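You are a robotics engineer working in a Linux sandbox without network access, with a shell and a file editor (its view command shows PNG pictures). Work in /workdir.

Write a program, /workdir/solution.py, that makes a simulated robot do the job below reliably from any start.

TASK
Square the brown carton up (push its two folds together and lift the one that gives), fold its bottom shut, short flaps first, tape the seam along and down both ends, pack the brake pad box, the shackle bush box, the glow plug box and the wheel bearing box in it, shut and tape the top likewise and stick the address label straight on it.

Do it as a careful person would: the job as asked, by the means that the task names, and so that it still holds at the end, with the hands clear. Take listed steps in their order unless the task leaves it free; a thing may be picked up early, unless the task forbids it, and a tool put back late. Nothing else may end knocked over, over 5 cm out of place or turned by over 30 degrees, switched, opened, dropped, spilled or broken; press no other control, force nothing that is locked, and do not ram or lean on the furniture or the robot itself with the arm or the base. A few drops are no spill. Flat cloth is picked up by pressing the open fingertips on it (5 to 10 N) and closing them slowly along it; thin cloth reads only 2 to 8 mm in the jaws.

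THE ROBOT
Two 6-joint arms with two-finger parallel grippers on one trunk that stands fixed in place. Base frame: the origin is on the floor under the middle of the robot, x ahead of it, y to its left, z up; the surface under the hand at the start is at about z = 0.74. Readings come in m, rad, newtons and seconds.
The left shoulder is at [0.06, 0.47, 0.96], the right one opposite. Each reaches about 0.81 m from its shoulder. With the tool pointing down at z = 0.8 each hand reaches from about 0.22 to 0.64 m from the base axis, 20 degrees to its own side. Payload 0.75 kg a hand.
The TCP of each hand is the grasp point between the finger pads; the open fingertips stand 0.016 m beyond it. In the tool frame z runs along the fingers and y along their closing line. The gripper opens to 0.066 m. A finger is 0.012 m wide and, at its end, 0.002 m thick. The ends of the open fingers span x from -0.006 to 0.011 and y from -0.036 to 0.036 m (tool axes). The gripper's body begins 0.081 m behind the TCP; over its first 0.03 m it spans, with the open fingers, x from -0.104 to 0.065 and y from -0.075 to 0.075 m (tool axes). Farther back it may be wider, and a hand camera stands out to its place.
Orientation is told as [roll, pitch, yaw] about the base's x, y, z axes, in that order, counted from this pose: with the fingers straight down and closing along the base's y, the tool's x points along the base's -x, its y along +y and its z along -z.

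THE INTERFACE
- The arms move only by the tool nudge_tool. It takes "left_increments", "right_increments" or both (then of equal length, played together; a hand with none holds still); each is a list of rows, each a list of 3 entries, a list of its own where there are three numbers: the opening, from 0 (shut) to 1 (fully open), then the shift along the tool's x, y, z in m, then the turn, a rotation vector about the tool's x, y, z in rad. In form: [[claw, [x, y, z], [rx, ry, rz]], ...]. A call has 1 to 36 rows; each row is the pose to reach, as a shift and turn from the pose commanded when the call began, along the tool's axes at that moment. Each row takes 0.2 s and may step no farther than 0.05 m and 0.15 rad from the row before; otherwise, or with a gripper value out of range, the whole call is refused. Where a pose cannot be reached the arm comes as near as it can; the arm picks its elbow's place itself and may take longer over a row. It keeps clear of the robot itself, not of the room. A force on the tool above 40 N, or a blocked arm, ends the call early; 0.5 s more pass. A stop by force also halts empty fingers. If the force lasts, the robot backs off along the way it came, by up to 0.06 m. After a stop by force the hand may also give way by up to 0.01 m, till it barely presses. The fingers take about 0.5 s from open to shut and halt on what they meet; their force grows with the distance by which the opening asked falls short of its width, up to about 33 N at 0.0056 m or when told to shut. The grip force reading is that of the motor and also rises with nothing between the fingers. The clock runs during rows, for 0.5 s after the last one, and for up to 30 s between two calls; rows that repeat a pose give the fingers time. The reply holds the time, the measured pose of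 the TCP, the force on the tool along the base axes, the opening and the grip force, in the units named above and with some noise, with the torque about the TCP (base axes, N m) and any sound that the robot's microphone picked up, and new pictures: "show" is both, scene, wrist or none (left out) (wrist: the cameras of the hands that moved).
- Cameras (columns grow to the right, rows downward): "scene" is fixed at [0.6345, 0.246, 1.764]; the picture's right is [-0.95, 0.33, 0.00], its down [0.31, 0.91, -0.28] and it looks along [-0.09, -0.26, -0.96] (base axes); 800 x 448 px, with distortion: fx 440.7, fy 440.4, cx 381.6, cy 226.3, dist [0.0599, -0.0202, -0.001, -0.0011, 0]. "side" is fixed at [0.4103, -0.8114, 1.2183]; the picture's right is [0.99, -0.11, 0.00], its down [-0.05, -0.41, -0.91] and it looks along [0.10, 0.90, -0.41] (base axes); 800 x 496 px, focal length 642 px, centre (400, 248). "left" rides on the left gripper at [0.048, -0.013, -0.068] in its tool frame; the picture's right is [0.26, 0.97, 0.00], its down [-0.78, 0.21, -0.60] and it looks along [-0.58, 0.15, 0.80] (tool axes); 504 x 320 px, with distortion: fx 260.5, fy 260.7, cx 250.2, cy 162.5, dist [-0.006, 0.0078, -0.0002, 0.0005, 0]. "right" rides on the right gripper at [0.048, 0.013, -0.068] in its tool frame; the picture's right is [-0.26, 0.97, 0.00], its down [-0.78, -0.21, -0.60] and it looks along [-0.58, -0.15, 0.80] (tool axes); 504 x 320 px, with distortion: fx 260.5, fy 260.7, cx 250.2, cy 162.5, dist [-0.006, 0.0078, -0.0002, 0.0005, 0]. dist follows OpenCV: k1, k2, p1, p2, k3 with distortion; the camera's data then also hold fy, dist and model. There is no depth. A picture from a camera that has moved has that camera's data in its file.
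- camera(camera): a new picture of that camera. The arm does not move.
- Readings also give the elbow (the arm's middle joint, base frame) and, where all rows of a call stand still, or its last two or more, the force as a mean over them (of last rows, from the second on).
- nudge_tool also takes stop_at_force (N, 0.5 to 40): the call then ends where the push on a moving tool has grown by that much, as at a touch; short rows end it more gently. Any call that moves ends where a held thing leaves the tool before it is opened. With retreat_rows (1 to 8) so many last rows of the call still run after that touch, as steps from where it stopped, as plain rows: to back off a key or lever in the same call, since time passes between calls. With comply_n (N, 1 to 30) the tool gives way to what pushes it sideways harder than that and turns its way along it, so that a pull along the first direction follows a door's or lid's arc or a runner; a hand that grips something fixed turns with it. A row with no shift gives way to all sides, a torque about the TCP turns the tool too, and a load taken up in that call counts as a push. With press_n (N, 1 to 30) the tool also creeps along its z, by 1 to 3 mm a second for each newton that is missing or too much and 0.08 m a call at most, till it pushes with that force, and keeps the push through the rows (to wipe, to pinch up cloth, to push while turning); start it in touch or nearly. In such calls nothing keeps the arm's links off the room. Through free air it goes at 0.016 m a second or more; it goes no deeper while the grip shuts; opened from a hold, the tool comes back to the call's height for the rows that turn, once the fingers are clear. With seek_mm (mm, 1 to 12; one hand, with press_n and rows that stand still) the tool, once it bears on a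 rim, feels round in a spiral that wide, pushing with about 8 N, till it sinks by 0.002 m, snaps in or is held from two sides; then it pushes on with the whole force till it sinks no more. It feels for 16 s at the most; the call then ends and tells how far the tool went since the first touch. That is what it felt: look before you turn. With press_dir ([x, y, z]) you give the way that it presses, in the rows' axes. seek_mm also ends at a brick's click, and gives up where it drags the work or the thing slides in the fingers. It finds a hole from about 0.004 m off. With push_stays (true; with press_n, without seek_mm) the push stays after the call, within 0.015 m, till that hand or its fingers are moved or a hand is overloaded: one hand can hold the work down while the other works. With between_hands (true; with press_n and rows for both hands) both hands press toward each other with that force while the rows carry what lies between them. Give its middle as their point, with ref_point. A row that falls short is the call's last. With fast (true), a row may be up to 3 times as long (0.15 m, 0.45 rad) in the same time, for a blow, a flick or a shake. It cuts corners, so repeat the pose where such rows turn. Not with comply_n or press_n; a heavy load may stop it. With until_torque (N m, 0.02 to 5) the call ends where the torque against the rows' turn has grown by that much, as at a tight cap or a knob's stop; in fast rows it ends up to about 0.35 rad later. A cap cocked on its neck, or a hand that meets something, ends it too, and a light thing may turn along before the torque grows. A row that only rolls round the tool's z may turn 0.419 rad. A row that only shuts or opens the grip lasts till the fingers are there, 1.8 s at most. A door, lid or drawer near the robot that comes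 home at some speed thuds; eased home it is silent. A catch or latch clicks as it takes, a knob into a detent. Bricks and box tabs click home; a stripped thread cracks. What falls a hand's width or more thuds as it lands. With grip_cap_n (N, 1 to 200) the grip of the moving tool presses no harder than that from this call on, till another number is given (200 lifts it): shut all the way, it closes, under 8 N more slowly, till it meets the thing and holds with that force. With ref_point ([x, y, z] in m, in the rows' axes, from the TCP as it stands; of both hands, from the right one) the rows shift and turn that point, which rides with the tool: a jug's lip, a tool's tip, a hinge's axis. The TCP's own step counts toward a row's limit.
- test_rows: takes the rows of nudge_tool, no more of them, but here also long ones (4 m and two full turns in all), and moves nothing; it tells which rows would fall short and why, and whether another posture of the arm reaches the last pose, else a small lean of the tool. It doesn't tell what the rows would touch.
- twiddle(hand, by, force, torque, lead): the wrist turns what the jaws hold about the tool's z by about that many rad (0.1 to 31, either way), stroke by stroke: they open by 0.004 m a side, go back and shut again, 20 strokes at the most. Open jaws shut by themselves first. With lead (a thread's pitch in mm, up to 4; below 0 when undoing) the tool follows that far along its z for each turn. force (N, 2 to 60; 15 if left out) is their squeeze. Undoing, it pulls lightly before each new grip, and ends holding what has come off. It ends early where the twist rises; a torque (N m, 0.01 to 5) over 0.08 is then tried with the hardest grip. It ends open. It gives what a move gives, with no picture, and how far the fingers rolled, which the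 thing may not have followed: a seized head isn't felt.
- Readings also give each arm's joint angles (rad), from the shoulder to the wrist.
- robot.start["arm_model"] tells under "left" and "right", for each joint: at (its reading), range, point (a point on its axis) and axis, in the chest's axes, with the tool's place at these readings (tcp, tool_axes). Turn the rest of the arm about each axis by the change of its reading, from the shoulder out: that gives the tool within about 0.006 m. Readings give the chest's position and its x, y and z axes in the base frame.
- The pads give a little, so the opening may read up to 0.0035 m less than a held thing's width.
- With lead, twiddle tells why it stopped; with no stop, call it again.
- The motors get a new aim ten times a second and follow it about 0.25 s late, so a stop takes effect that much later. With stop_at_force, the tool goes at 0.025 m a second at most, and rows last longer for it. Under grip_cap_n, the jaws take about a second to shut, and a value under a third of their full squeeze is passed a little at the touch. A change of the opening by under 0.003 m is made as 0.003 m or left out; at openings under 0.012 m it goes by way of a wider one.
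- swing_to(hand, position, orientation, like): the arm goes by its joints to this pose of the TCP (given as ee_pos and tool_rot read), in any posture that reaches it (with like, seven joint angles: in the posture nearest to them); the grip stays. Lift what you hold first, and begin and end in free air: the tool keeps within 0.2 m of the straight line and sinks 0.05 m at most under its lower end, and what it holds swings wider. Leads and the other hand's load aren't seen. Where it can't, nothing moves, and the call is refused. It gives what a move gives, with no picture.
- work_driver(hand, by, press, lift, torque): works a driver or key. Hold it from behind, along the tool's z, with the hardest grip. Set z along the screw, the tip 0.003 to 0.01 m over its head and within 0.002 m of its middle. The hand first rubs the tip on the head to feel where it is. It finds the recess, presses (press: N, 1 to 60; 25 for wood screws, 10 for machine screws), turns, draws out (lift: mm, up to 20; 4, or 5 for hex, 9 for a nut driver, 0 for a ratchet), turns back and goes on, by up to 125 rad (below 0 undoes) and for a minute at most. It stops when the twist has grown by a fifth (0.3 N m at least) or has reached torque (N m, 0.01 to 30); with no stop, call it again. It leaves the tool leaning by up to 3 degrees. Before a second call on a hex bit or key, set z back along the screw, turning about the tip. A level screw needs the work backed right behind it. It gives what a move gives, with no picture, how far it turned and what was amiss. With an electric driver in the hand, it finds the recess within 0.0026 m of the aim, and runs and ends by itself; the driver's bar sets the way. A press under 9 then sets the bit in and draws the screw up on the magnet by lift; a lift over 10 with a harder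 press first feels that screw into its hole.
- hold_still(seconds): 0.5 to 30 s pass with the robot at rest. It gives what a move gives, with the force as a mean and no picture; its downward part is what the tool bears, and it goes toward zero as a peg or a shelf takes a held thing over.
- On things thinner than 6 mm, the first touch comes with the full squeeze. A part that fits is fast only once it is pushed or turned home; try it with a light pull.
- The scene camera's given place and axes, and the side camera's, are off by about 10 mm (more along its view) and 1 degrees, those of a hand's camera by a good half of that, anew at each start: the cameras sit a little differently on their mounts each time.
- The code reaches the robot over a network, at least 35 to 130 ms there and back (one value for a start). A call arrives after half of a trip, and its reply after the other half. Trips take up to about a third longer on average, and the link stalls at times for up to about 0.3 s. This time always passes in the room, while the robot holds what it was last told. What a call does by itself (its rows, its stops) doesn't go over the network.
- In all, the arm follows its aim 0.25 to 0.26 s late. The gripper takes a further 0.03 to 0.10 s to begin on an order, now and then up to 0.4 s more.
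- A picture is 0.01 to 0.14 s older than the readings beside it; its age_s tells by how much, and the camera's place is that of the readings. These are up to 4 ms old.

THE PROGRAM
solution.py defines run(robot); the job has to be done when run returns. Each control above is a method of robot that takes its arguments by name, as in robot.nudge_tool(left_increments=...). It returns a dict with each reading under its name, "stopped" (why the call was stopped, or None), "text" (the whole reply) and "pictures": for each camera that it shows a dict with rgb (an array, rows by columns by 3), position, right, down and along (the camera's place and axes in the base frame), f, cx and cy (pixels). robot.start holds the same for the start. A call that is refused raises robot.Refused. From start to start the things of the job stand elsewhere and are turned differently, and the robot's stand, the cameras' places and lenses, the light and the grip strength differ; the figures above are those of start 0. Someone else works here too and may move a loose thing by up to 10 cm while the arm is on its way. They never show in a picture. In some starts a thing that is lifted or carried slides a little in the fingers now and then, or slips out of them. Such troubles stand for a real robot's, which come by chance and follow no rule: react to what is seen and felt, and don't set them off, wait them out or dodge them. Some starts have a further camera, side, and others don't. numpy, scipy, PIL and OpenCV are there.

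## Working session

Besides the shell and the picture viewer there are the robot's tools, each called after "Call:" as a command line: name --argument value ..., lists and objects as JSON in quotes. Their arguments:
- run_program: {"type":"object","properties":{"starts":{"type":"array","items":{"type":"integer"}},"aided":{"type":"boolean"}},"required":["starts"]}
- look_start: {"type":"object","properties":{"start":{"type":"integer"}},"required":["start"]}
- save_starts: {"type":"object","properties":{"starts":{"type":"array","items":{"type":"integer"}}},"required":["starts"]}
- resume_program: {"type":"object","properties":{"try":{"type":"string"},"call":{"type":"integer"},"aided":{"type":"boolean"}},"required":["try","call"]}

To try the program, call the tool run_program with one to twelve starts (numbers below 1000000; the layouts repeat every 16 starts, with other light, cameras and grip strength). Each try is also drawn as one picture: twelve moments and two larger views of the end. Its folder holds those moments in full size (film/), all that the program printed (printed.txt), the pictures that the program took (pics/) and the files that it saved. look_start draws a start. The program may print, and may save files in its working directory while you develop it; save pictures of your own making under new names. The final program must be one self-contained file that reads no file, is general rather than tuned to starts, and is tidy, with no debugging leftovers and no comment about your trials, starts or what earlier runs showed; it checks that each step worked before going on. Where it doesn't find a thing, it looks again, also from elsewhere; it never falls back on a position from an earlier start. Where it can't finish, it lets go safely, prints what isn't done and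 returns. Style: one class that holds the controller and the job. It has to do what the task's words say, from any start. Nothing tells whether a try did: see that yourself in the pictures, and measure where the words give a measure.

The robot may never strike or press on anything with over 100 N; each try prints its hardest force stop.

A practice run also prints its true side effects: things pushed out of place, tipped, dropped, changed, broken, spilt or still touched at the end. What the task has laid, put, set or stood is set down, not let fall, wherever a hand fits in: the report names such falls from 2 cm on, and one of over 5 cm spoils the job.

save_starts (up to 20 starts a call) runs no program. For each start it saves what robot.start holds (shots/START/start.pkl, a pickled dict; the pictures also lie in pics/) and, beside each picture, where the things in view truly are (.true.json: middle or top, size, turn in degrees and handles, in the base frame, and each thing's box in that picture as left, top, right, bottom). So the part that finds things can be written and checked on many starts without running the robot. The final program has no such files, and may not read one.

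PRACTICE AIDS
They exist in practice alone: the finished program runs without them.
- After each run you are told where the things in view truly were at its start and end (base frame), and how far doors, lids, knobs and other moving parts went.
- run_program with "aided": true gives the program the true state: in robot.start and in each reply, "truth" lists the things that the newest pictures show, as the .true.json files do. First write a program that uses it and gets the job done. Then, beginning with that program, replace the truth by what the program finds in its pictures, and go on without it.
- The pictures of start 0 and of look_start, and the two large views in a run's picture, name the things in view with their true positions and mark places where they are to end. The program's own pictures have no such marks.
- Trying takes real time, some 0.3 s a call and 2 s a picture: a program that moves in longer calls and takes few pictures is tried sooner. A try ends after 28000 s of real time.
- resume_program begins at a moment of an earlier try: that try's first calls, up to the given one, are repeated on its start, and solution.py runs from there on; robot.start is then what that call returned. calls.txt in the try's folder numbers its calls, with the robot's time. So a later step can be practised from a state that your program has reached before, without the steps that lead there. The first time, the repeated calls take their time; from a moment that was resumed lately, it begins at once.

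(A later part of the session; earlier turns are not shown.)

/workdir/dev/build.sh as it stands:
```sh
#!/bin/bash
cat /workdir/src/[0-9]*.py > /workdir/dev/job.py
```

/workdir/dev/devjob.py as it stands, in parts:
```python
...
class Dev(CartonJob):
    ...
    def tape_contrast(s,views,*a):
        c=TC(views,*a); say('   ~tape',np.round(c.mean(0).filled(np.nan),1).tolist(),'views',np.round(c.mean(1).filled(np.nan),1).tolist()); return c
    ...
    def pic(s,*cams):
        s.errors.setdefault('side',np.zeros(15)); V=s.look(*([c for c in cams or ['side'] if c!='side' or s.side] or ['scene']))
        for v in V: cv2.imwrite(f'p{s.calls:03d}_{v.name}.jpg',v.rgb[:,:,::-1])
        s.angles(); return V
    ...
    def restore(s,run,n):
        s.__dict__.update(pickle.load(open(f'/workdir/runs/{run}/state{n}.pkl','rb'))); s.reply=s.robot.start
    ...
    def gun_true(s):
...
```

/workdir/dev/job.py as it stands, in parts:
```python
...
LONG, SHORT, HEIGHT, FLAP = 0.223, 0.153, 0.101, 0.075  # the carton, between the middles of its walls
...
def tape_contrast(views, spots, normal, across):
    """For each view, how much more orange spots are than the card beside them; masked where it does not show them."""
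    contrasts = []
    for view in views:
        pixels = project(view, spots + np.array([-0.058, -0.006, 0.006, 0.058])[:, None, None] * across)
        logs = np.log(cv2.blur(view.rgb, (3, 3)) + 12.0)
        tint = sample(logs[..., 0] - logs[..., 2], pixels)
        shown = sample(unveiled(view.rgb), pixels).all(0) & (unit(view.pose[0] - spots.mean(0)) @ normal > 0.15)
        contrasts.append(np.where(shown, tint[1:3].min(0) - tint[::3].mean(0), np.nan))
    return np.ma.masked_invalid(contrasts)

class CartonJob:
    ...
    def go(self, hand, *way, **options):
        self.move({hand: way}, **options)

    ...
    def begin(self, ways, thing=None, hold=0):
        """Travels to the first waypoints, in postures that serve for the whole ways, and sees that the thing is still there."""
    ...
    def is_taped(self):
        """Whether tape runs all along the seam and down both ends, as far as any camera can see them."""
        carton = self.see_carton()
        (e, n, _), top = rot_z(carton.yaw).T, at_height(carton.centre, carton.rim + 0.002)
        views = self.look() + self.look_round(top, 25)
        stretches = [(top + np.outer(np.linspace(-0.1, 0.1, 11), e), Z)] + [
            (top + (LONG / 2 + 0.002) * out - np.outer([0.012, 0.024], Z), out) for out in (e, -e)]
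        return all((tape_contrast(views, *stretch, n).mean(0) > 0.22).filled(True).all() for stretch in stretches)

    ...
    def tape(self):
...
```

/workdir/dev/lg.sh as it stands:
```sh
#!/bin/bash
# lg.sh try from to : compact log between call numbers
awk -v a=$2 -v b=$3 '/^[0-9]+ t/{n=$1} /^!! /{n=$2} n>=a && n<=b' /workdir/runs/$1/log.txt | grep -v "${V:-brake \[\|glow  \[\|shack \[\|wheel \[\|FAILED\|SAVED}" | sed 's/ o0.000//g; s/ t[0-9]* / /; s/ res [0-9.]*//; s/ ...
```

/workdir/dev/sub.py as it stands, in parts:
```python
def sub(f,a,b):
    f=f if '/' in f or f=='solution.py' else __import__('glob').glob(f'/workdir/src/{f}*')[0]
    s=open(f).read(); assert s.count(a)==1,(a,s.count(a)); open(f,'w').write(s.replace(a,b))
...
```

View /workdir/v/m.png

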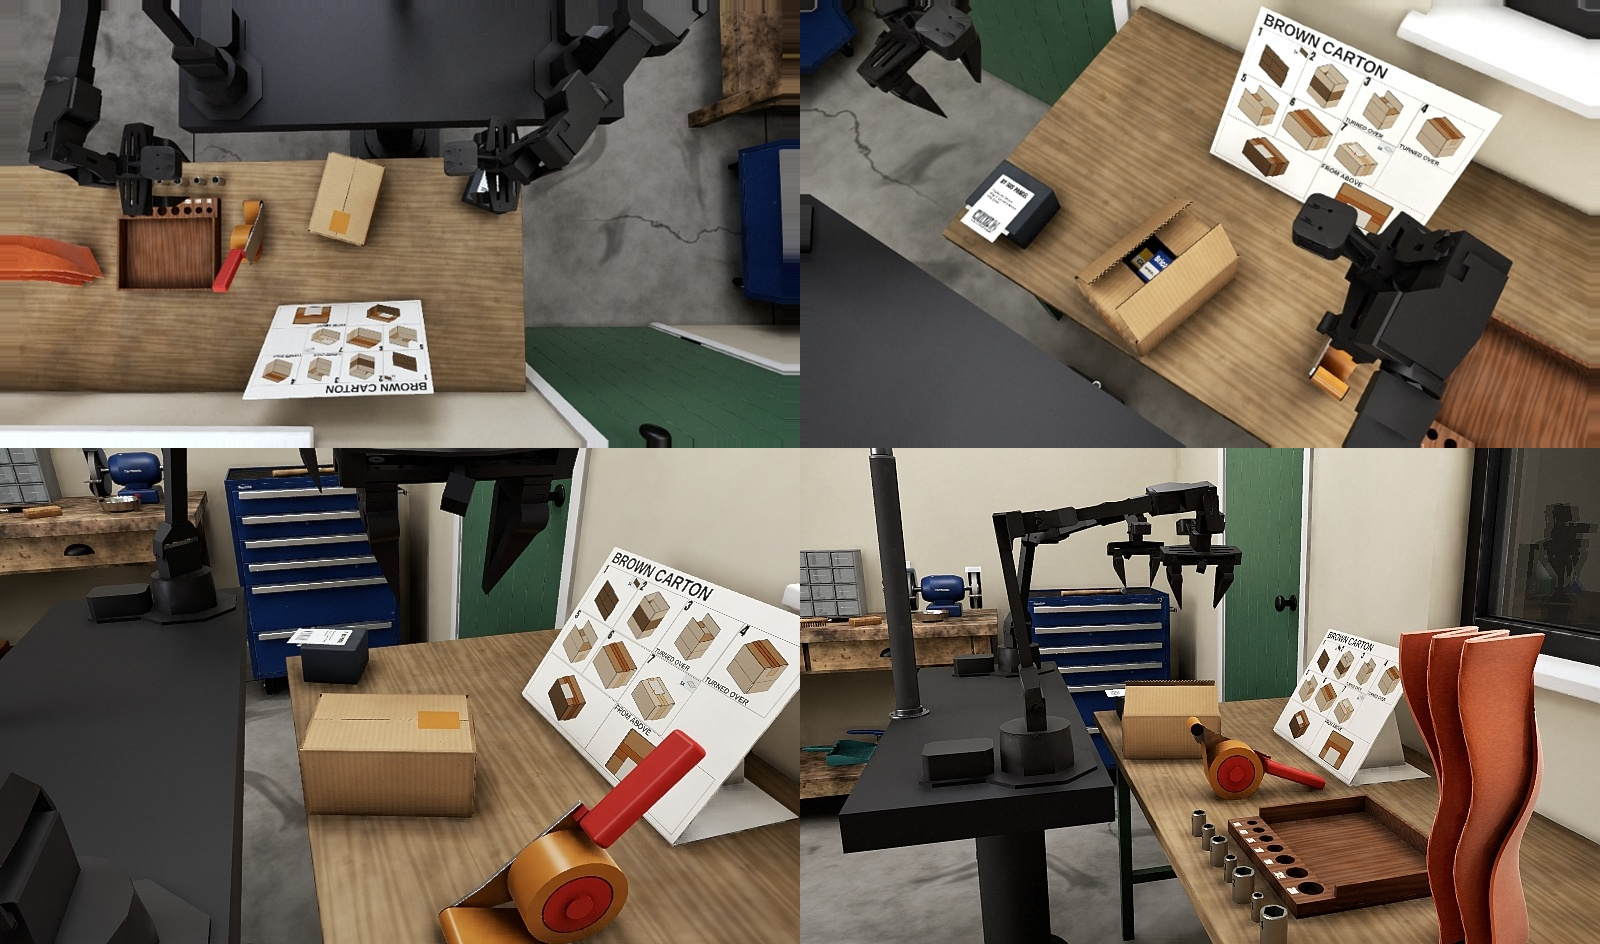

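```bash
cd /workdir; ls runs/130_start92/rec*standing* | tail -3; python3 dev/dr.py $(ls runs/130_start92/rec*standing* | tail -1 | sed 's/runs.//; s/_standing.*//'); grep calibrated runs/130_start92/log.txt; cat dev/dr.py; cat src/20_calib.py
```

```text
runs/130_start92/rec816_standing_carton.pkl
runs/130_start92/rec824_standing_carton.pkl
runs/130_start92/rec878_standing_carton.pkl
calibrated [-0.3  0.1 -0.4  0.6 -1.   0.7] [-1.1 -0.6  0.5  3.6 -0.9  2. ]
# dr.py try/recNNN ... : draws the recorded fit over its views
import sys; sys.path.insert(0,'/workdir/dev')
from vw import *
rows=[]
for f in sys.argv[1:]:
    r=load(f); faces,points=r['model'](r['row'][None]); c=faces[0,:,0].mean(0) if faces is not None else next(iter(points.values()))[0].mean(0)
    if r['kind']=='standing_carton': c=np.r_[r['row'][:2],0.85]
    rows.append(draw(r['views'][:4],faces,points,c))
cv2.imwrite('/workdir/v/m.png',np.vstack(rows))

# ---- Calibration from pictures

def tool_pose(hand, q, errors):
    """Where a tool truly is at these readings of its joints."""
    p, R = forward(hand, q + errors[:6])
    return p + errors[6:9], R


def camera_pose(view, errors):
    """Where a camera truly was, given the errors of its arm and of its mount."""
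    if view.name not in HANDS:
        return view.position + errors[6:9], spin(errors[12:]) @ view.axes
    p, R = tool_pose(view.name, view.joints, errors)
    return p + R @ (view.mount[0] + errors[9:12]), R @ spin(errors[12:]) @ view.mount[1]


def sensitivity(pose, errors):
    """How a pose shifts and turns with each of the errors."""
    p, R = pose(errors)
    return np.array([np.r_[on - p, rotvec(axes @ R.T)] for on, axes in map(pose, errors + 1e-5 * np.eye(15))]).T / 1e-5


def rays(points, axes):
    d = np.c_[points, np.ones(len(points))] @ np.swapaxes(axes, -1, -2)
    return d / np.linalg.norm(d, axis=1, keepdims=True)


def features(view, mask):
    grey = cv2.createCLAHE(2, (4, 4)).apply(cv2.cvtColor(view.rgb, cv2.COLOR_RGB2GRAY))
    keys, words = cv2.SIFT_create(1500, 4, 0.02, enable_precise_upscale=True).detectAndCompute(grey, mask)
    if len(keys) < 2:
        return np.zeros((2, 2)), np.zeros((2, 128), np.float32)
    points = (np.array([k.pt for k in keys]) - view.K[:2, 2]) / np.diag(view.K)[:2]
    return points, np.sqrt(words / np.maximum(words.sum(1, keepdims=True), 1))


def match(one, other, seen, known):
    """Index pairs of the features that two views share."""
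    likeness = seen[1] @ known[1].T
    a, b = np.arange(len(likeness)), likeness.argmax(1)
    best, good = likeness[a, b], likeness.argmax(0)[b] == a
    likeness[a, b] = 0
    good &= 1 - best < 0.64 * (1 - likeness.max(1))
    skew = np.cross(rays(seen[0], one.axes), rays(known[0][b], other.axes)) @ unit(one.position - other.position)
    pairs = np.c_[a, b][good & (np.abs(skew) < 0.2)]
    if len(pairs) >= 12:
        _, kept = cv2.findEssentialMat(seen[0][pairs[:, 0]], known[0][pairs[:, 1]], np.eye(3), cv2.RANSAC, 0.999, 0.005)
        if kept is not None and kept.sum() >= 12:
            return pairs[kept[:, 0] > 0]
    return pairs[:0]


def tracks(views, masks):
    """Sightings (view, landmark, image point) of the landmarks that three or more views share."""
    found = [features(v, masks.get(v.name)) for v in views]
    first = np.cumsum([0] + [len(f[0]) for f in found])
    links = np.vstack([match(views[i], views[j], found[i], found[j]) + first[[i, j]]
                       for i in range(len(views)) for j in range(i)])
    graph = coo_matrix((np.ones(len(links)), links.T), shape=(first[-1], first[-1]))
    mark = connected_components(graph, directed=False)[1]
    view = np.repeat(np.arange(len(views)), np.diff(first))
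    count = np.bincount(mark)
    keep = ((count >= 3) & (count == np.bincount(np.unique(np.c_[mark, view], axis=0)[:, 0])))[mark]
    return view[keep], np.unique(mark[keep], return_inverse=True)[1], np.vstack([f[0] for f in found])[keep]


def adjust(views, view, mark, seen):
    """Bundle adjustment: the errors of every camera, and what is left of each sighting's miss (px)."""
    def per_mark(values):
        total = np.zeros((mark.max() + 1,) + values.shape[1:])
        np.add.at(total, mark, values)
        return total

    prior = np.diag(np.array(2 * WRIST_PRIOR + FIXED_PRIOR + 6 * len(views) * [JOINT_NOISE]) ** -2)
    for k, hand in enumerate(HANDS):
        q = next(v.joints for v in views if v.name == hand)
        J = sensitivity(partial(tool_pose, hand, q), np.zeros(15))[:3] / TOOL_PRIOR
        prior[15 * k:15 * k + 15, 15 * k:15 * k + 15] += J.T @ J
    unknown = np.zeros(len(prior))
    share = np.array([np.eye(15, len(prior), 15 * CAMERAS.index(v.name)) + np.eye(15, 6) @ np.eye(6, len(prior), 45 + 6 * i)
                      for i, v in enumerate(views)])
    focal = np.array([v.K[0, 0] for v in views])[view]
    ray = np.vstack([rays(seen[view == i], v.axes) for i, v in enumerate(views)])
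    across = np.eye(3) - ray[:, :, None] * ray[:, None]
    origin = np.array([v.position for v in views])[view, :, None]
    marks = np.linalg.solve(per_mark(across) + 1e-6 * np.eye(3), per_mark(across @ origin))[..., 0]
    for slack in np.repeat([30, 15, 8, 4, 2, 1, 1, 1], 3):
        P, R = map(np.array, zip(*map(camera_pose, views, share @ unknown)))
        effect = np.array([sensitivity(partial(camera_pose, v), e) for v, e in zip(views, share @ unknown)]) @ share
        offset = marks[mark] - P[view]
        local = np.einsum("nji,nj->ni", R[view], offset)
        depth = np.maximum(local[:, 2:], 0.05)
        miss = (local[:, :2] / depth - seen) * focal[:, None]
        size = np.linalg.norm(miss, axis=1)
        weight = 2 * (local[:, 2] > 0.05) / np.hypot(1, size / slack)
        slope = np.concatenate([np.tile(np.eye(2), (len(view), 1, 1)), -(local[:, :2] / depth)[..., None]], 2)
        by_mark = slope @ R[view].transpose(0, 2, 1) * (weight * focal / depth[:, 0])[:, None, None]
        by_error = np.concatenate([-by_mark, np.cross(by_mark, offset[:, None])], 2) @ effect[view]
        miss, back = (miss * weight[:, None])[..., None], by_mark.transpose(0, 2, 1)
        height = marks[:, 2:, None] - TABLE  # landmarks near the table's top are drawn onto it
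        level = (slack == 1) * (np.abs(height) < 0.006) / (0.003 ** 2 + 2 * height ** 2) * np.outer(Z, Z)
        inverse = np.linalg.inv(per_mark(back @ by_mark) + level + 100 * np.eye(3))
        mixed, pull = per_mark(back @ by_error), per_mark(back @ miss) + level[..., 2:] * height
        J, W = by_error.reshape(-1, len(prior)), mixed.reshape(-1, len(prior))
        change = np.linalg.solve(J.T @ J + prior - W.T @ (inverse @ mixed).reshape(W.shape),
                                 W.T @ (inverse @ pull).ravel() - J.T @ miss.ravel() - prior @ unknown)
        unknown += change
        marks -= (inverse @ (pull + (mixed @ change)[..., None]))[..., 0]
    return dict(zip(CAMERAS, unknown[:45].reshape(3, 15))), size
```

View /workdir/v/m.png

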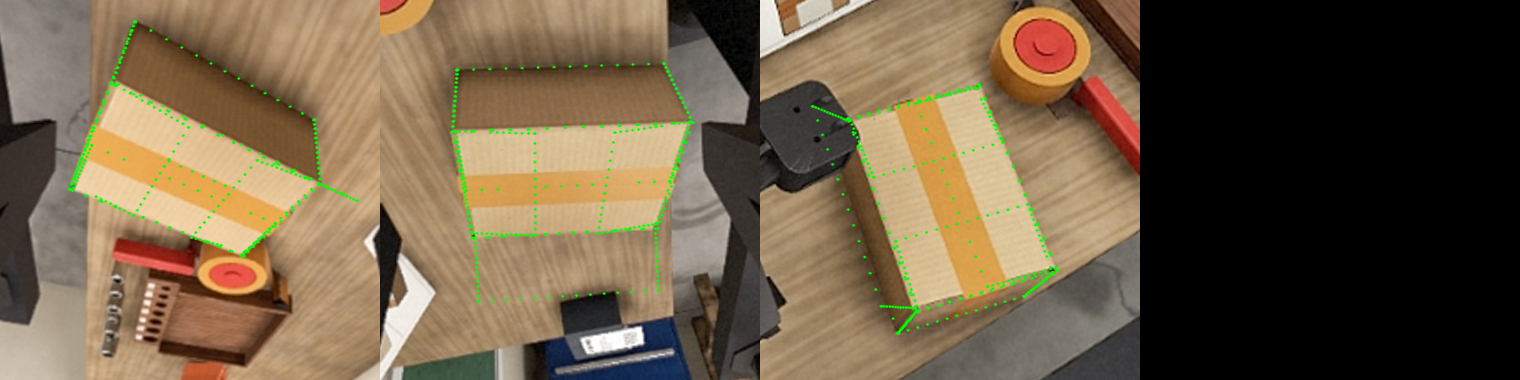

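```bash
cd /workdir; cat dev/sub.py; python3 - <<'E'
import sys; sys.path.insert(0,'dev')
from sub import *
sub('30','tint[1:3].min(0) - tint[::3].mean(0)','tint[1:3].min(0) - tint[::3].max(0)')
sub('50','(tape_contrast(views, *stretch, n).mean(0) > 0.22)','(tape_contrast(views, *stretch, n).max(0) > 0.22)')
E
bash dev/build.sh; grep -B1 "== 17" runs/130_start93/log.txt runs/130_start98/log.txt; cat > solution.py <<'E'
import sys; sys.path.insert(0,'/workdir/dev')
from devjob import *
def run(robot):
    j=Dev(robot); j.restore('130_start93',int(os.environ.get('N',0)) or 425); j.peeking=('run_tape',)
    j.tape()
E
grep -h "SAVED" runs/130_start93/log.txt | tail -2; grep -h "heard" runs/130_start{86,94,103,92}/log.txt | grep -v thud | awk '{print $1,$3,$(NF-2),$(NF-1),$NF}' | head -14
```

```text
def sub(f,a,b):
    f=f if '/' in f or f=='solution.py' else __import__('glob').glob(f'/workdir/src/{f}*')[0]
    s=open(f).read(); assert s.count(a)==1,(a,s.count(a)); open(f,'w').write(s.replace(a,b))
def between(f,a,b,new):
    f=f if '/' in f else __import__('glob').glob(f'/workdir/src/{f}*')[0]
    s=open(f).read(); i=s.index(a); j=s.index(b,i+1) if b else len(s); open(f,'w').write(s[:i]+new+s[j:])
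runs/130_start93/log.txt-SAVED 431
runs/130_start93/log.txt:== 17 tape the top
--
runs/130_start98/log.txt-SAVED 463
runs/130_start98/log.txt:== 17 tape the top
SAVED 418
SAVED 431
172 run_tape o0.022 heard: rip
173 run_tape o0.022 heard: rip
174 run_tape o0.022 heard: rip
175 run_tape o0.022 heard: rip
184 run_tape o0.022 heard: rip
185 run_tape o0.022 heard: rip
186 run_tape o0.023 heard: snap
431 run_tape o0.022 heard: rip
432 run_tape o0.022 heard: rip
433 run_tape o0.022 heard: rip
434 run_tape o0.022 heard: rip
443 run_tape o0.022 heard: rip
444 run_tape o0.022 heard: rip
445 run_tape o0.022 heard: snap
```

```bash
cd /workdir; cat > solution.py <<'E'
import sys; sys.path.insert(0,'/workdir/dev')
from devjob import *
class D(Dev):
    def run_tape(self, carton):
        end, at = LONG / 2 + 0.0135, partial(self.gun_goal, carton)
        def do(*stages, step=0.008):
            for stage in stages:
                self.go("right", at(*stage), step=step, turn=0.06, hold=1); self.pic('side'); self.gun_true()
        approach = [at(end - 0.04, 0.0, 15, aside=-0.24), at(end + 0.02, -0.04, 2, aside=-0.13), at(end + 0.015, -0.054, -5)]
        self.begin({"right": approach + [at(0, 0, 16), at(-end, -0.058, 50)]})
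        self.go("right", *approach, step=0.02, turn=0.08, hold=1); self.pic('side'); self.gun_true()
        do((end, -0.054, -5, 8, 0, -0.008))
        do((end, -0.035, -3, 8, -1, -0.009), (end, -0.012, 0, 7, -2, -0.011), (end - 0.002, 0.008, 4, 4, -2, -0.014))
        do((end - 0.02, 0.012, 8, 2, 0, -0.011), (end - 0.04, 0.008, 12, 2, 1, -0.008), (end - 0.045, 0, 12, 2, 10, -0.006))
        do((end - 0.07, 0, 14, 2, 10, -0.003))
        raise SystemExit
def run(robot):
    j=D(robot); j.restore('130_start93',431); j.peeking=('run_tape',)
    try: j.tape()
    except SystemExit: pass
E
```

```text
(no output)
```

Call:
resume_program --try "130_start93" --call 431 --aided true

```text
start 93: the program ran to its end; ended at 949 s after 44 calls; force stops 0; side effects: tape gun is still touched; carton back top is still touched; carton front top is still touched; picture: runs/131_start93/film.png
truly, at the start (base frame, m): brown carton middle [0.384, -0.106, 0.742], turned -81.0 degrees; brake pad box middle [0.354, 0.115, 0.759], turned 11.0 degrees; brown carton inside top [0.34, -0.112, 0.818], turned -81.0 degrees; shackle bush box middle [0.56, 0.237, 0.76], turned -19.0 degrees; glow plug box middle [0.675, 0.184, 0.752], turned -95.0 degrees; wheel bearing box middle [0.476, 0.106, 0.751], turned -146.0 degrees; address label middle [0.328, 0.272, 0.815], turned -111.0 degrees; brown carton left bottom flap middle [0.295, -0.084, 0.748], turned to 0.0 degrees (shut 90.0, open 0.0); brown carton left wall middle [0.379, -0.071, 0.748], turned to 2.0 degrees (shut 90.0, open 0.0); brown carton front bottom flap middle [0.296, -0.119, 0.742], turned to 0.0 degrees (shut 90.0, open 0.0); label feeder middle [0.352, 0.262, 0.777], turned -111.0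 degrees; brown carton left top flap middle [0.463, -0.058, 0.748], turned to 0.0 degrees (shut 90.0, open 0.0); brown carton front top flap middle [0.472, -0.092, 0.742], turned to 0.0 degrees (shut 90.0, open 0.0); brown carton back bottom flap middle [0.319, -0.267, 0.751], turned to 0.0 degrees (shut 90.0, open 0.0); brown carton back wall middle [0.407, -0.254, 0.751], turned to 178.0 degrees (shut 90.0, open 0.0); brown carton right bottom flap middle [0.328, -0.301, 0.744], turned to -0.0 degrees (shut 90.0, open 0.0)
truly, at the end (base frame, m): brown carton middle [0.362, -0.213, 0.792], turned 164.0 degrees; address label middle [0.328, 0.272, 0.815], turned -111.0 degrees; brown carton front top flap middle [0.373, -0.176, 0.843], turned to 90.3 degrees (shut 90.0, open 0.0); brown carton back top flap middle [0.394, -0.102, 0.843], turned to 90.3 degrees (shut 90.0, open 0.0); brown carton right top flap middle [0.313, -0.119, 0.839], turned to 90.3 degrees (shut 90.0, open 0.0); red tape gun middle [0.445, -0.159, 1.006], turned -19.0 degrees; brown carton left top flap middle [0.454, -0.159, 0.839], turned to 90.3 degrees (shut 90.0, open 0.0); brown carton back wall middle [0.405, -0.065, 0.792], turned to 90.1 degrees (shut 90.0, open 0.0); brown carton right wall middle [0.276, -0.108, 0.792], turned to 89.9 degrees (shut 90.0, open 0.0); brown carton front bottom flap middle [0.373, -0.176, 0.742], turned to 90.0 degrees (shut 90.0, open 0.0); brown carton left wall middle [0.491, -0.17, 0.792], turned to 89.9 degrees (shut 90.0, open 0.0); label feeder middle [0.352, 0.262, 0.777], turned -111.0 degrees; seventeen millimetre socket middle [0.317, -0.529, 0.76], turned -90.0 degrees; leaflet middle [0.778, -0.144, 0.873], turned -88.0 degrees
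truly, parts that move: brown carton left bottom flap turns from 90 (shut) to 0 (open) degrees: 0 at the start, 0 to 151.9 on the way, 89.7 at the end; brown carton left wall turns from 90 (shut) to 0 (open) degrees: 2 at the start, 2 to 135 on the way, 89.9 at the end; brown carton front bottom flap turns from 90 (shut) to 0 (open) degrees: 0 at the start, 0 to 90.4 on the way, 90 at the end; brown carton left top flap turns from 90 (shut) to 0 (open) degrees: 0 at the start, 0 to 159 on the way, 90.3 at the end; brown carton front top flap turns from 90 (shut) to 0 (open) degrees: 0 at the start, -103.6 to 90.3 on the way, 90.3 at the end; brown carton back bottom flap turns from 90 (shut) to 0 (open) degrees: 0 at the start, -1.2 to 90.4 on the way, 90 at the end; brown carton back wall turns from 90 (shut) to 0 (open) degrees: 178 at the start, 45 to 178 on the way, 90.1 at the end; brown carton right bottom flap turns from 90 (shut) to 0 (open) degrees: -0 at the start, -0 to 159.8 on the way, 89.7 at the end
```

```bash
cd /workdir; tail -32 runs/131_start93/log.txt | grep -v "carton \[" | cut -c1-150; python3 - <<'E'
import cv2,glob,numpy as np
F=sorted(glob.glob('runs/131_start93/p*_side.jpg'))
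a=[cv2.resize(cv2.imread(f)[130:370,330:630],None,fx=1.7,fy=1.7,interpolation=cv2.INTER_CUBIC) for f in F]
cv2.imwrite('v/m.png',np.vstack([np.hstack(a[i:i+3]) for i in (0,3,6)]))
E
```

```text
453 t918 park l:[0.373,0.138,1.125] e[-1,0,0] F[-7,5,-5] o0.066
454 t920 measure_gun r:[0.39,-0.379,1.146] e[1,-1,0] F[6,0,0] o0.022
455 t926 hold_flaps l:[0.361,-0.13,0.943] e[-2,0,-2] F[-3,12,-1] o0.066
456 t929 hold_flaps l:[0.36,-0.132,0.857] e[-3,-2,0] F[1,-2,23] o0.066
457 t930 run_tape r:[0.39,-0.379,1.064] e[0,0,1] F[1,0,-1] o0.022
458 t934 run_tape r:[0.57,-0.177,1.005] e[-2,1,1] F[-11,-4,-6] o0.022
     roller [ 0.512 -0.176  0.806] along 134 left -1 up -50 lean -6 d 49.9 gx.y 0.014 hp [-0.013  0.004 -0.031]
460 t936 run_tape r:[0.548,-0.171,1.001] e[-8,11,-3] F[16,3,-5] o0.023 heard: rip
     roller [ 0.502 -0.175  0.799] along 124 left -1 up -58 lean -2 d 49.8 gx.y -0.101 hp [-0.013  0.009 -0.03 ]
462 t937 run_tape r:[0.543,-0.173,1.022] e[-7,9,-2] F[14,2,-4] o0.023 heard: rip
     roller [ 0.503 -0.177  0.819] along 125 left -3 up -38 lean 1 d 49.3 gx.y -0.111 hp [-0.013  0.01  -0.03 ]
464 t939 run_tape r:[0.528,-0.166,1.054] e[-11,15,5] F[11,2,1] o0.023 heard: rip
     roller [ 0.497 -0.167  0.85 ] along 117 left 4 up -7 lean 3 d 50.0 gx.y -0.102 hp [-0.013  0.01  -0.03 ]
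466 t941 run_tape r:[0.512,-0.168,1.071] e[-10,11,0] F[10,4,-2] o0.022
     roller [ 0.478 -0.168  0.866] along 99 left -1 up 10 lean 1 d 50.1 gx.y 0.009 hp [-0.013  0.004 -0.03 ]
468 t943 run_tape r:[0.487,-0.163,1.072] e[-4,6,-4] F[10,4,-1] o0.022
     roller [ 0.47  -0.172  0.866] along 92 left -8 up 9 lean 6 d 49.6 gx.y 0.001 hp [-0.013  0.004 -0.03 ]
470 t945 run_tape r:[0.456,-0.152,1.066] e[-4,5,-6] F[8,4,-2] o0.022
     roller [ 0.452 -0.165  0.859] along 73 left -6 up 2 lean 11 d 50.0 gx.y 0.002 hp [-0.012  0.005 -0.03 ]
472 t947 run_tape r:[0.451,-0.152,1.063] e[-3,2,-1] F[4,1,5] o0.022 heard: rip
     roller [ 0.448 -0.165  0.856] along 69 left -7 up -1 lean 11 d 49.5 gx.y 0.012 hp [-0.013  0.005 -0.03 ]
474 t949 run_tape r:[0.422,-0.142,1.063] e[-2,1,-1] F[4,1,8] o0.022 heard: rip
     roller [ 0.428 -0.157  0.856] along 48 left -5 up -1 lean 13 d 49.8 gx.y 0.000 hp [-0.012  0.005 -0.03 ]
```

View /workdir/v/m.png

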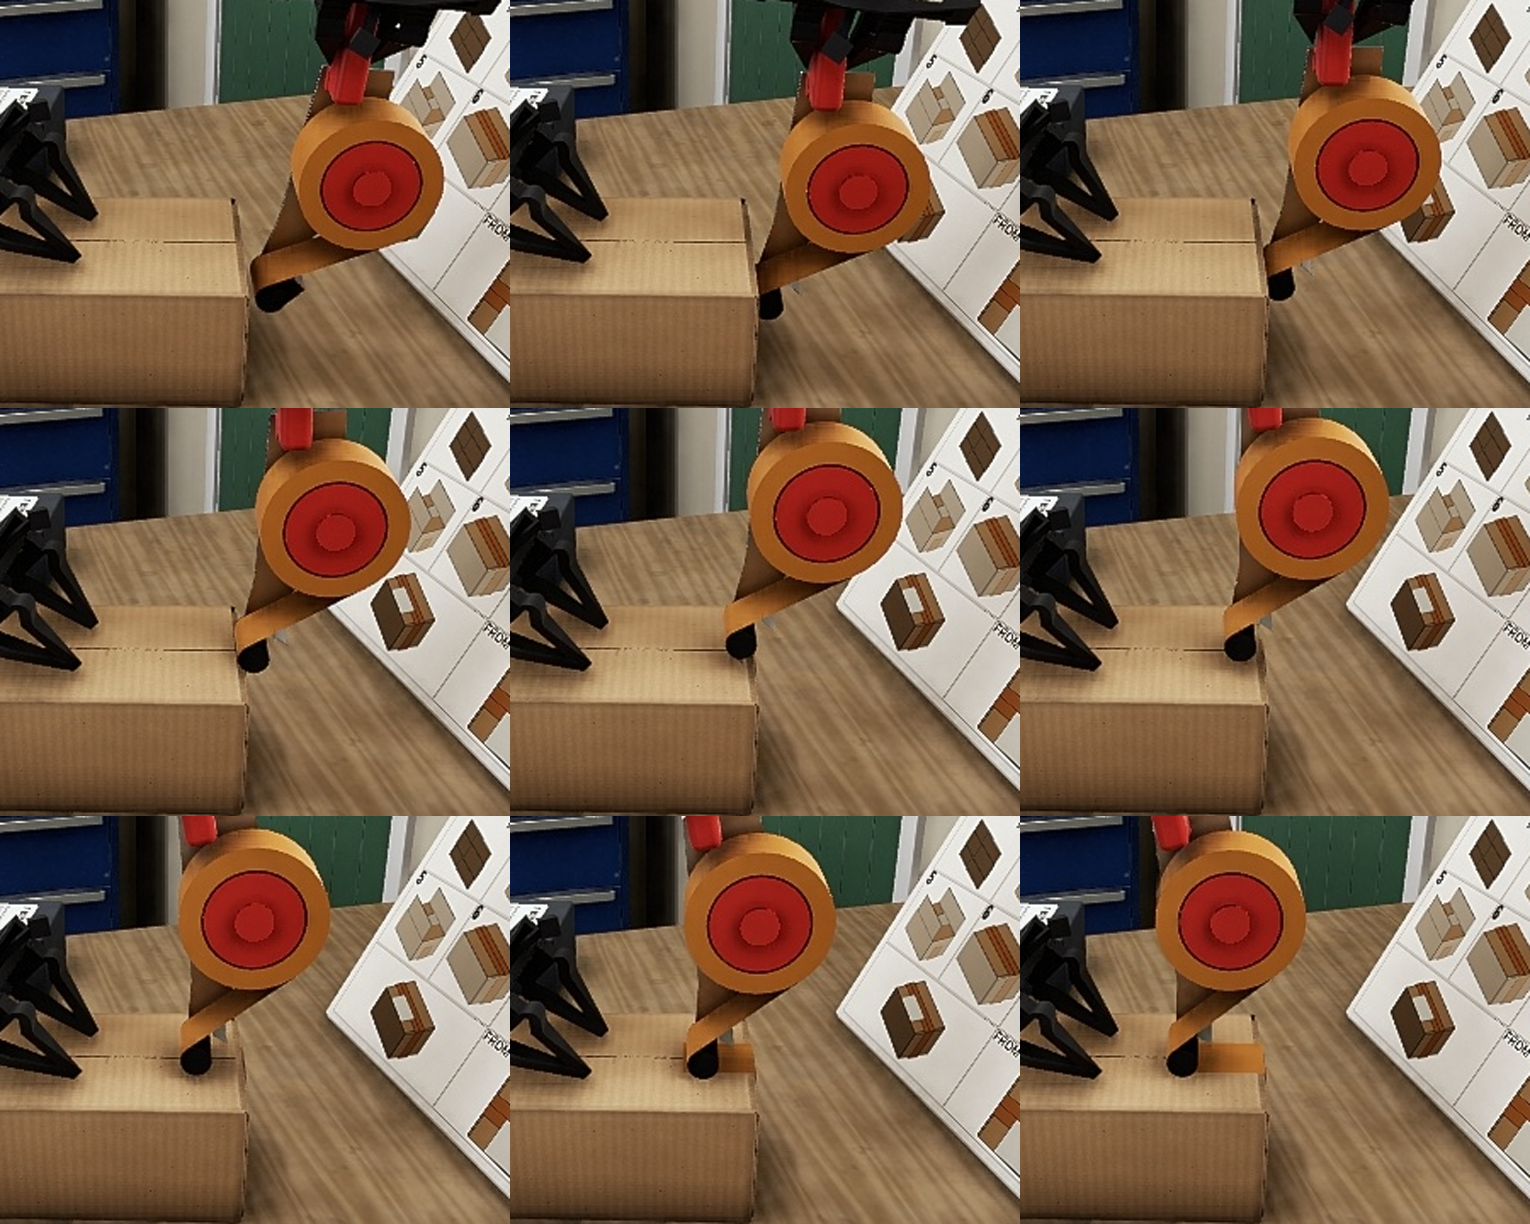

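```bash
cd /workdir; for t in 86 94 103 92 98 100 95 93; do grep -h "run_tape" runs/130_start$t/log.txt | awk -v t=$t '{s=$0; h=""; if (s ~ /heard/) {sub(/.*heard: /,"",s); gsub(/, /,"+",s); h=s} else h="-"; if ($1-p>12) printf "\n%s %d:",t,$1; printf " %s",h; p=$1}'; done; echo; bash dev/lg.sh 130_start86 170 192 | cut -c1-110
```

```text
86 170: - - rip rip rip rip - - rip rip snap - - -
86 429: - - rip rip rip rip - - rip rip snap - - -
94 170: - - rip rip rip rip - - rip rip snap - - -
94 481: - - rip rip rip rip - - rip snap+rip snap - - -
103 170: - - rip rip rip rip - - rip rip snap - - -
103 512: - - rip rip rip rip - - rip rip snap - - -
92 170: - - rip rip rip rip - - rip rip snap - - -
92 232: - - rip rip rip rip - - rip rip snap - - -
92 294: - - rip rip+rip rip rip - - rip rip snap - - -
92 356: - - rip rip rip rip - - rip rip snap - - -
92 661: - - rip rip+rip rip rip - - rip rip snap - - -
92 723: - - rip rip+rip rip rip - - rip rip snap - - -
92 785: - - rip rip rip rip - - rip rip snap - - -
92 847: - - rip rip rip rip - - rip rip snap - - -
98 198: - - rip rip rip rip - - rip rip snap - - -
98 486: - - rip rip snap+rip rip
98 544: - - rip rip rip rip - - rip rip snap - - -
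100 172: - - rip rip rip rip - - rip rip snap - - -
95 172: - - rip rip rip rip - - rip rip snap - - -
93 170: - - rip rip rip rip - - rip rip snap - - -
93 454: - - rip rip snap+rip rip
93 512: - - rip rip snap+rip rip
170 run_tape r:[.391,-.378,1.134] e[1,0,-1] F[6,0,-2] o.022
171 run_tape r:[.573,-.177,1.076] e[-1,1,0] F[-14,-4,-9] o.022
172 run_tape r:[.554,-.177,1.073] e[-4,6,-3] F[17,2,0] o.022 heard: rip
173 run_tape r:[.514,-.167,1.143] e[-10,13,-1] F[12,5,2] o.022 heard: rip
174 run_tape r:[.453,-.151,1.14] e[-3,2,4] F[6,1,10] o.022 heard: rip
175 run_tape r:[.424,-.141,1.14] e[-2,1,4] F[6,2,10] o.022 heard: rip
176 hold_side l:[.344,-.125,.961] e[-1,0,-3] F[4,-11,-1] o.066
177 hold_side l:[.372,-.028,.964] e[1,0,0] F[3,-8,0]
179 hold_side l:[.412,-.045,.958] e[0,1,-2] F[-8,7,0]
180 hold_side l:[.407,-.068,.93] e[1,-1,2] F[2,0,23]
182 run_tape r:[.166,-.064,1.093] e[-1,-1,-6] F[1,0,6] o.023
183 run_tape r:[.107,-.053,1.087] e[-2,0,1] F[3,-5,-6] o.022
184 run_tape r:[.124,-.055,1.037] e[-1,1,1] F[-10,8,-3] o.022 heard: rip
185 run_tape r:[.126,-.054,1.017] e[1,0,0] F[-7,1,1] o.022 heard: rip
186 run_tape r:[.167,-.064,1.048] e[4,0,-1] F[-6,3,-6] o.023 heard: snap
187 run_tape r:[.196,-.072,1.067] e[3,0,1] F[-6,3,-6] o.023
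188 run_tape r:[.176,-.071,1.149] e[-1,1,-2] F[-2,1,-7] o.023
189 run_tape r:[.257,-.32,1.214] e[2,1,-1] F[3,2,0] o.022
190 put_gun_back r:[.366,-.428,1.097] e[-1,0,1] F[-5,0,-8] o.022
191 put_gun_back r:[.464,-.446,.967] e[-1,0,1] F[-8,1,-6] o.022
192 put_gun_back r:[.464,-.447,.926] e[0,0,0] F[0,0,-1] o.022
```

```bash
cd /workdir; V="zzz" bash dev/lg.sh 130_start94 472 512 | grep -v "park\|hold_side\|put_gun" | cut -c1-150; V="zzz" bash dev/lg.sh 130_start95 300 460 | grep -v "park\|withdraw" | cut -c1-150 | head -70
```

```text
472 measure_gun r:[.407,-.141,1.144] e[0,0,-1] F[-5,-4,-8] o.022
473 measure_gun l:[.469,.096,.967] e[1,1,-2] F[1,0,3] o.066
475 measure_gun l:[.21,.039,1.033] e[-2,0,-1] F[2,-5,0] o.066
 roller [ .428 -.155 .943] along 39 left -0 up 87 lean 15 d 50.5 gx.y .007 hp [-.015 -.003 -.031]
 ~ measure_gun held_gun 2 [-.012 -.032] 51 q.68 roller [ .426 -.156 .942] d 51.1
478 measure_gun r:[.386,-.383,1.143] e[0,1,-3] F[3,0,-3] o.022
479 hold_flaps l:[.362,-.138,.945] e[-2,-2,1] F[-1,5,1] o.066
480 hold_flaps l:[.361,-.138,.856] e[-2,-2,0] F[1,-4,22] o.066
481 run_tape r:[.388,-.382,1.064] e[1,0,2] F[0,-1,-2] o.022
482 run_tape r:[.572,-.184,1.003] e[-1,1,-1] F[-11,-3,-6] o.022
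483 run_tape r:[.55,-.18,1.001] e[-6,9,-3] F[13,2,-4] o.023 heard: rip
484 run_tape r:[.513,-.174,1.07] e[-9,12,-1] F[11,4,-2] o.022 heard: rip
485 run_tape r:[.455,-.158,1.069] e[-1,1,6] F[4,2,10] o.022 heard: rip
486 run_tape r:[.424,-.146,1.069] e[-1,1,6] F[4,1,9] o.022 heard: rip
493 run_tape r:[.166,-.065,1.022] e[-2,0,-6] F[1,-4,2] o.023
494 run_tape r:[.107,-.055,1.014] e[-3,1,0] F[3,-4,-4] o.022
495 run_tape r:[.127,-.059,.963] e[1,-1,-2] F[-9,5,-4] o.023 heard: rip
496 run_tape r:[.129,-.058,.945] e[2,-2,0] F[-9,2,1] o.023 heard: snap, rip
497 run_tape r:[.166,-.068,.975] e[3,-2,-2] F[-6,8,-6] o.023 heard: snap
498 run_tape r:[.195,-.074,.995] e[1,1,2] F[-8,3,-4] o.023
499 run_tape r:[.177,-.075,1.076] e[0,0,-2] F[0,1,-8] o.023
500 run_tape r:[.254,-.325,1.142] e[1,-1,0] F[3,2,-1] o.023
507 tape l:[.405,-.031,.914] e[-2,3,-2] F[7,-7,-2]
 ~ find_carton standing_carton 3 [ .386 -.144] -16 q.77 err -5 1 .2 shear 92/88 flaps 76/90 84/90 91/90 82/90
300 pick l:[.537,.085,.899] e[1,0,-1] F[-6,8,0] o.058
301 pick l:[.536,.085,.849] e[-1,0,-3] F[1,1,2] o.058
 ~ pick glow 1 [.58 .076] -12 q.88 err 3 -4 -.3 z.752 c.59
303 pick l:[.578,.076,.76] e[-1,0,-1] F[-8,7,2] o.058
304 pick l:[.579,.076,.76] e[0,-1,-1] F[1,-2,3] o.035
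305 pick l:[.569,.08,.894] e[1,1,-6] F[1,-1,-5] o.035
306 set_down l:[.35,.011,.895] e[0,0,-5] F[5,-6,-3] o.035
307 set_down l:[.348,.014,.777] e[-2,3,-4] F[2,0,2] o.035
308 set_down l:[.347,.013,.759] e[-3,2,-1] F[-4,6,7] o.035
309 set_down l:[.346,.013,.758] e[-4,2,-2] F[-5,6,9] o.044
310 set_down l:[.35,.009,.901] e[0,-2,1] F[0,0,-4] o.044
312 pick r:[.349,-.019,.958] e[-1,1,-2] F[-7,-10,-3] o.058
313 pick r:[.349,-.021,.866] e[-1,-1,-2] F[1,2,2] o.058
 ~ pick glow 1 [.346 .01 ] -89 q.79 err 2 -6 .9 z.752 c.60
315 pick r:[.347,.013,.762] e[1,-2,-2] F[1,1,2] o.058
316 pick r:[.346,.014,.761] e[0,-2,-3] F[4,4,7] o.035
PRINT pack the glow plug box: the right hand cannot reach [.35 .02 .96]
WITHDRAW 316
 carton [ .377 -.235 .792] long [-1. . -.] up [-. -. 1.] shear 89.3 bb=90 lb=90 rb=90 bt=-54 rt=-0
 ~ find_carton standing_carton 3 [ .381 -.239] 1 q.85 err 3 -4 .8 shear 89/89 flaps -56/-53 1/-0 -54/-54 1/-0
 ~ is_packed glow 3 [ .406 -.231] 95 q.66 err 64 -247 4.9 z.752 c.01
 ~ find_box glow 3 [.347 .012] -92 q.75 err 5 -4 -1.8 z.752 c.46
326 pick r:[.345,-.016,.958] e[-1,2,-2] F[-7,-10,-2] o.058
327 pick r:[.345,-.017,.867] e[-1,1,-1] F[2,2,2] o.058
 ~ pick glow 1 [.345 .01 ] -89 q.83 err 3 -6 .9 z.752 c.61
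329 pick r:[.344,.013,.76] e[-1,-2,-4] F[-2,-2,2] o.058
330 pick r:[.344,.013,.76] e[-1,-2,-4] F[0,1,4] o.035
PRINT pack the glow plug box: the right hand cannot reach [.35 .02 .96]
WITHDRAW 330
 carton [ .377 -.235 .792] long [-1. .01 -. ] up [-. -. 1.] shear 89.3 bb=90 fb=90 lb=90 rb=90 bt=-54 rt=-0
 ~ find_carton standing_carton 3 [ .387 -.252] -6 q.86 err 3 -5 .0 shear 91/89 flaps -54/-52 1/-0 -44/-42 0/-0
 ~ is_packed glow 3 [ .383 -.259] 175 q.58 err 43 -275 84.8 z.752 c.01
 ~ find_box glow 3 [.345 .012] 90 q.75 err 5 -4 .4 z.752 c.46
339 pick r:[.343,-.017,.956] e[-2,1,-4] F[-6,-10,-2] o.058
340 pick r:[.344,-.018,.868] e[-1,0,0] F[1,1,2] o.058
 ~ pick glow 1 [.344 .011] 93 q.80 err 4 -5 2.8 z.752 c.58
342 pick r:[.344,.014,.761] e[0,-1,-3] F[2,1,2] o.058
343 pick r:[.344,.014,.76] e[0,-1,-4] F[4,6,6] o.036
344 pick r:[.345,.017,.949] e[1,1,-11] F[5,8,-1] o.036
345 set_down r:[.39,-.247,.958] e[1,1,-2] F[6,4,-1] o.036
346 set_down r:[.389,-.248,.829] e[-1,-1,-3] F[1,1,-1] o.036
347 set_down r:[.389,-.248,.808] e[-1,-1,-3] F[1,1,1] o.036
348 set_down r:[.387,-.249,.807] e[-2,-1,-4] F[0,0,0] o.044
349 set_down r:[.39,-.248,.959] e[0,-1,-1] F[-1,-1,-4] o.044
 ~ find_carton standing_carton 3 [ .387 -.252] -6 q.86 err 3 -5 .4 shear 90/89 flaps -56/-52 2/-0 -43/-42 1/-0
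 ~ is_packed glow 3 [ .387 -.253] 79 q.80 err 4 -7 -2.9 z.796 c.50
TRIES 3
SAVED 353
== 13 pack the wheel bearing box
354 pick r:[.439,.039,.955] e[-2,0,-3] F[-5,-6,0] o.066
355 pick r:[.441,.041,.865] e[-2,1,-2] F[-6,-8,0] o.066
 ~ pick wheel 1 [.44 .037] 46 q.85 err 4 -5 .3 z.751 c.54
357 pick r:[.426,.024,.763] e[-1,2,-2] F[-8,-11,2] o.066
358 pick r:[.427,.025,.763] e[0,3,-2] F[-2,-2,2] o.055
359 pick r:[.417,.011,.946] e[-1,-1,-6] F[7,7,-3] o.055
361 set_down r:[.385,-.272,.958] e[-2,0,-2] F[6,3,-2] o.055
362 set_down r:[.386,-.272,.857] e[-1,-1,0] F[1,1,0] o.055
363 set_down r:[.386,-.272,.833] e[-1,-1,-3] F[1,1,1] o.055
364 set_down r:[.386,-.272,.833] e[-1,-1,-3] F[1,0,2] o.064
365 set_down r:[.387,-.272,.959] e[0,0,-1] F[0,0,-3] o.064
 ~ find_carton standing_carton 3 [ .386 -.251] -5 q.86 err 2 -4 1.0 shear 89/89 flaps -56/-52 0/-0 6/6 2/-0
 ~ is_packed wheel 3 [ .386 -.25 ] 88 q.78 err 3 -3 4.4 z.819 c.44
SAVED 370
== 14 bring the carton back
 ~ find_carton standing_carton 3 [ .386 -.251] -5 q.86 err 2 -4 1.3 shear 89/89 flaps -56/-52 -0/-0 7/6 2/-0
372 drag r:[.388,-.23,.963] e[0,-1,-1] F[2,1,2] o.064
 ~ confirm standing_carton 2 [ .386 -.251] -5 q.77 err 2 -3 .8 shear 89/89 flaps -56/-52 -0/-0 7/6 2/-0
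375 drag r:[.391,-.202,.83] e[1,2,5] F[-1,-1,11] o.064
376 drag r:[.411,-.084,.83] e[10,-9,6] F[-6,-10,7] o.064
377 drag r:[.39,-.113,.964] e[-1,1,0] F[-1,-1,-3] o.064
```

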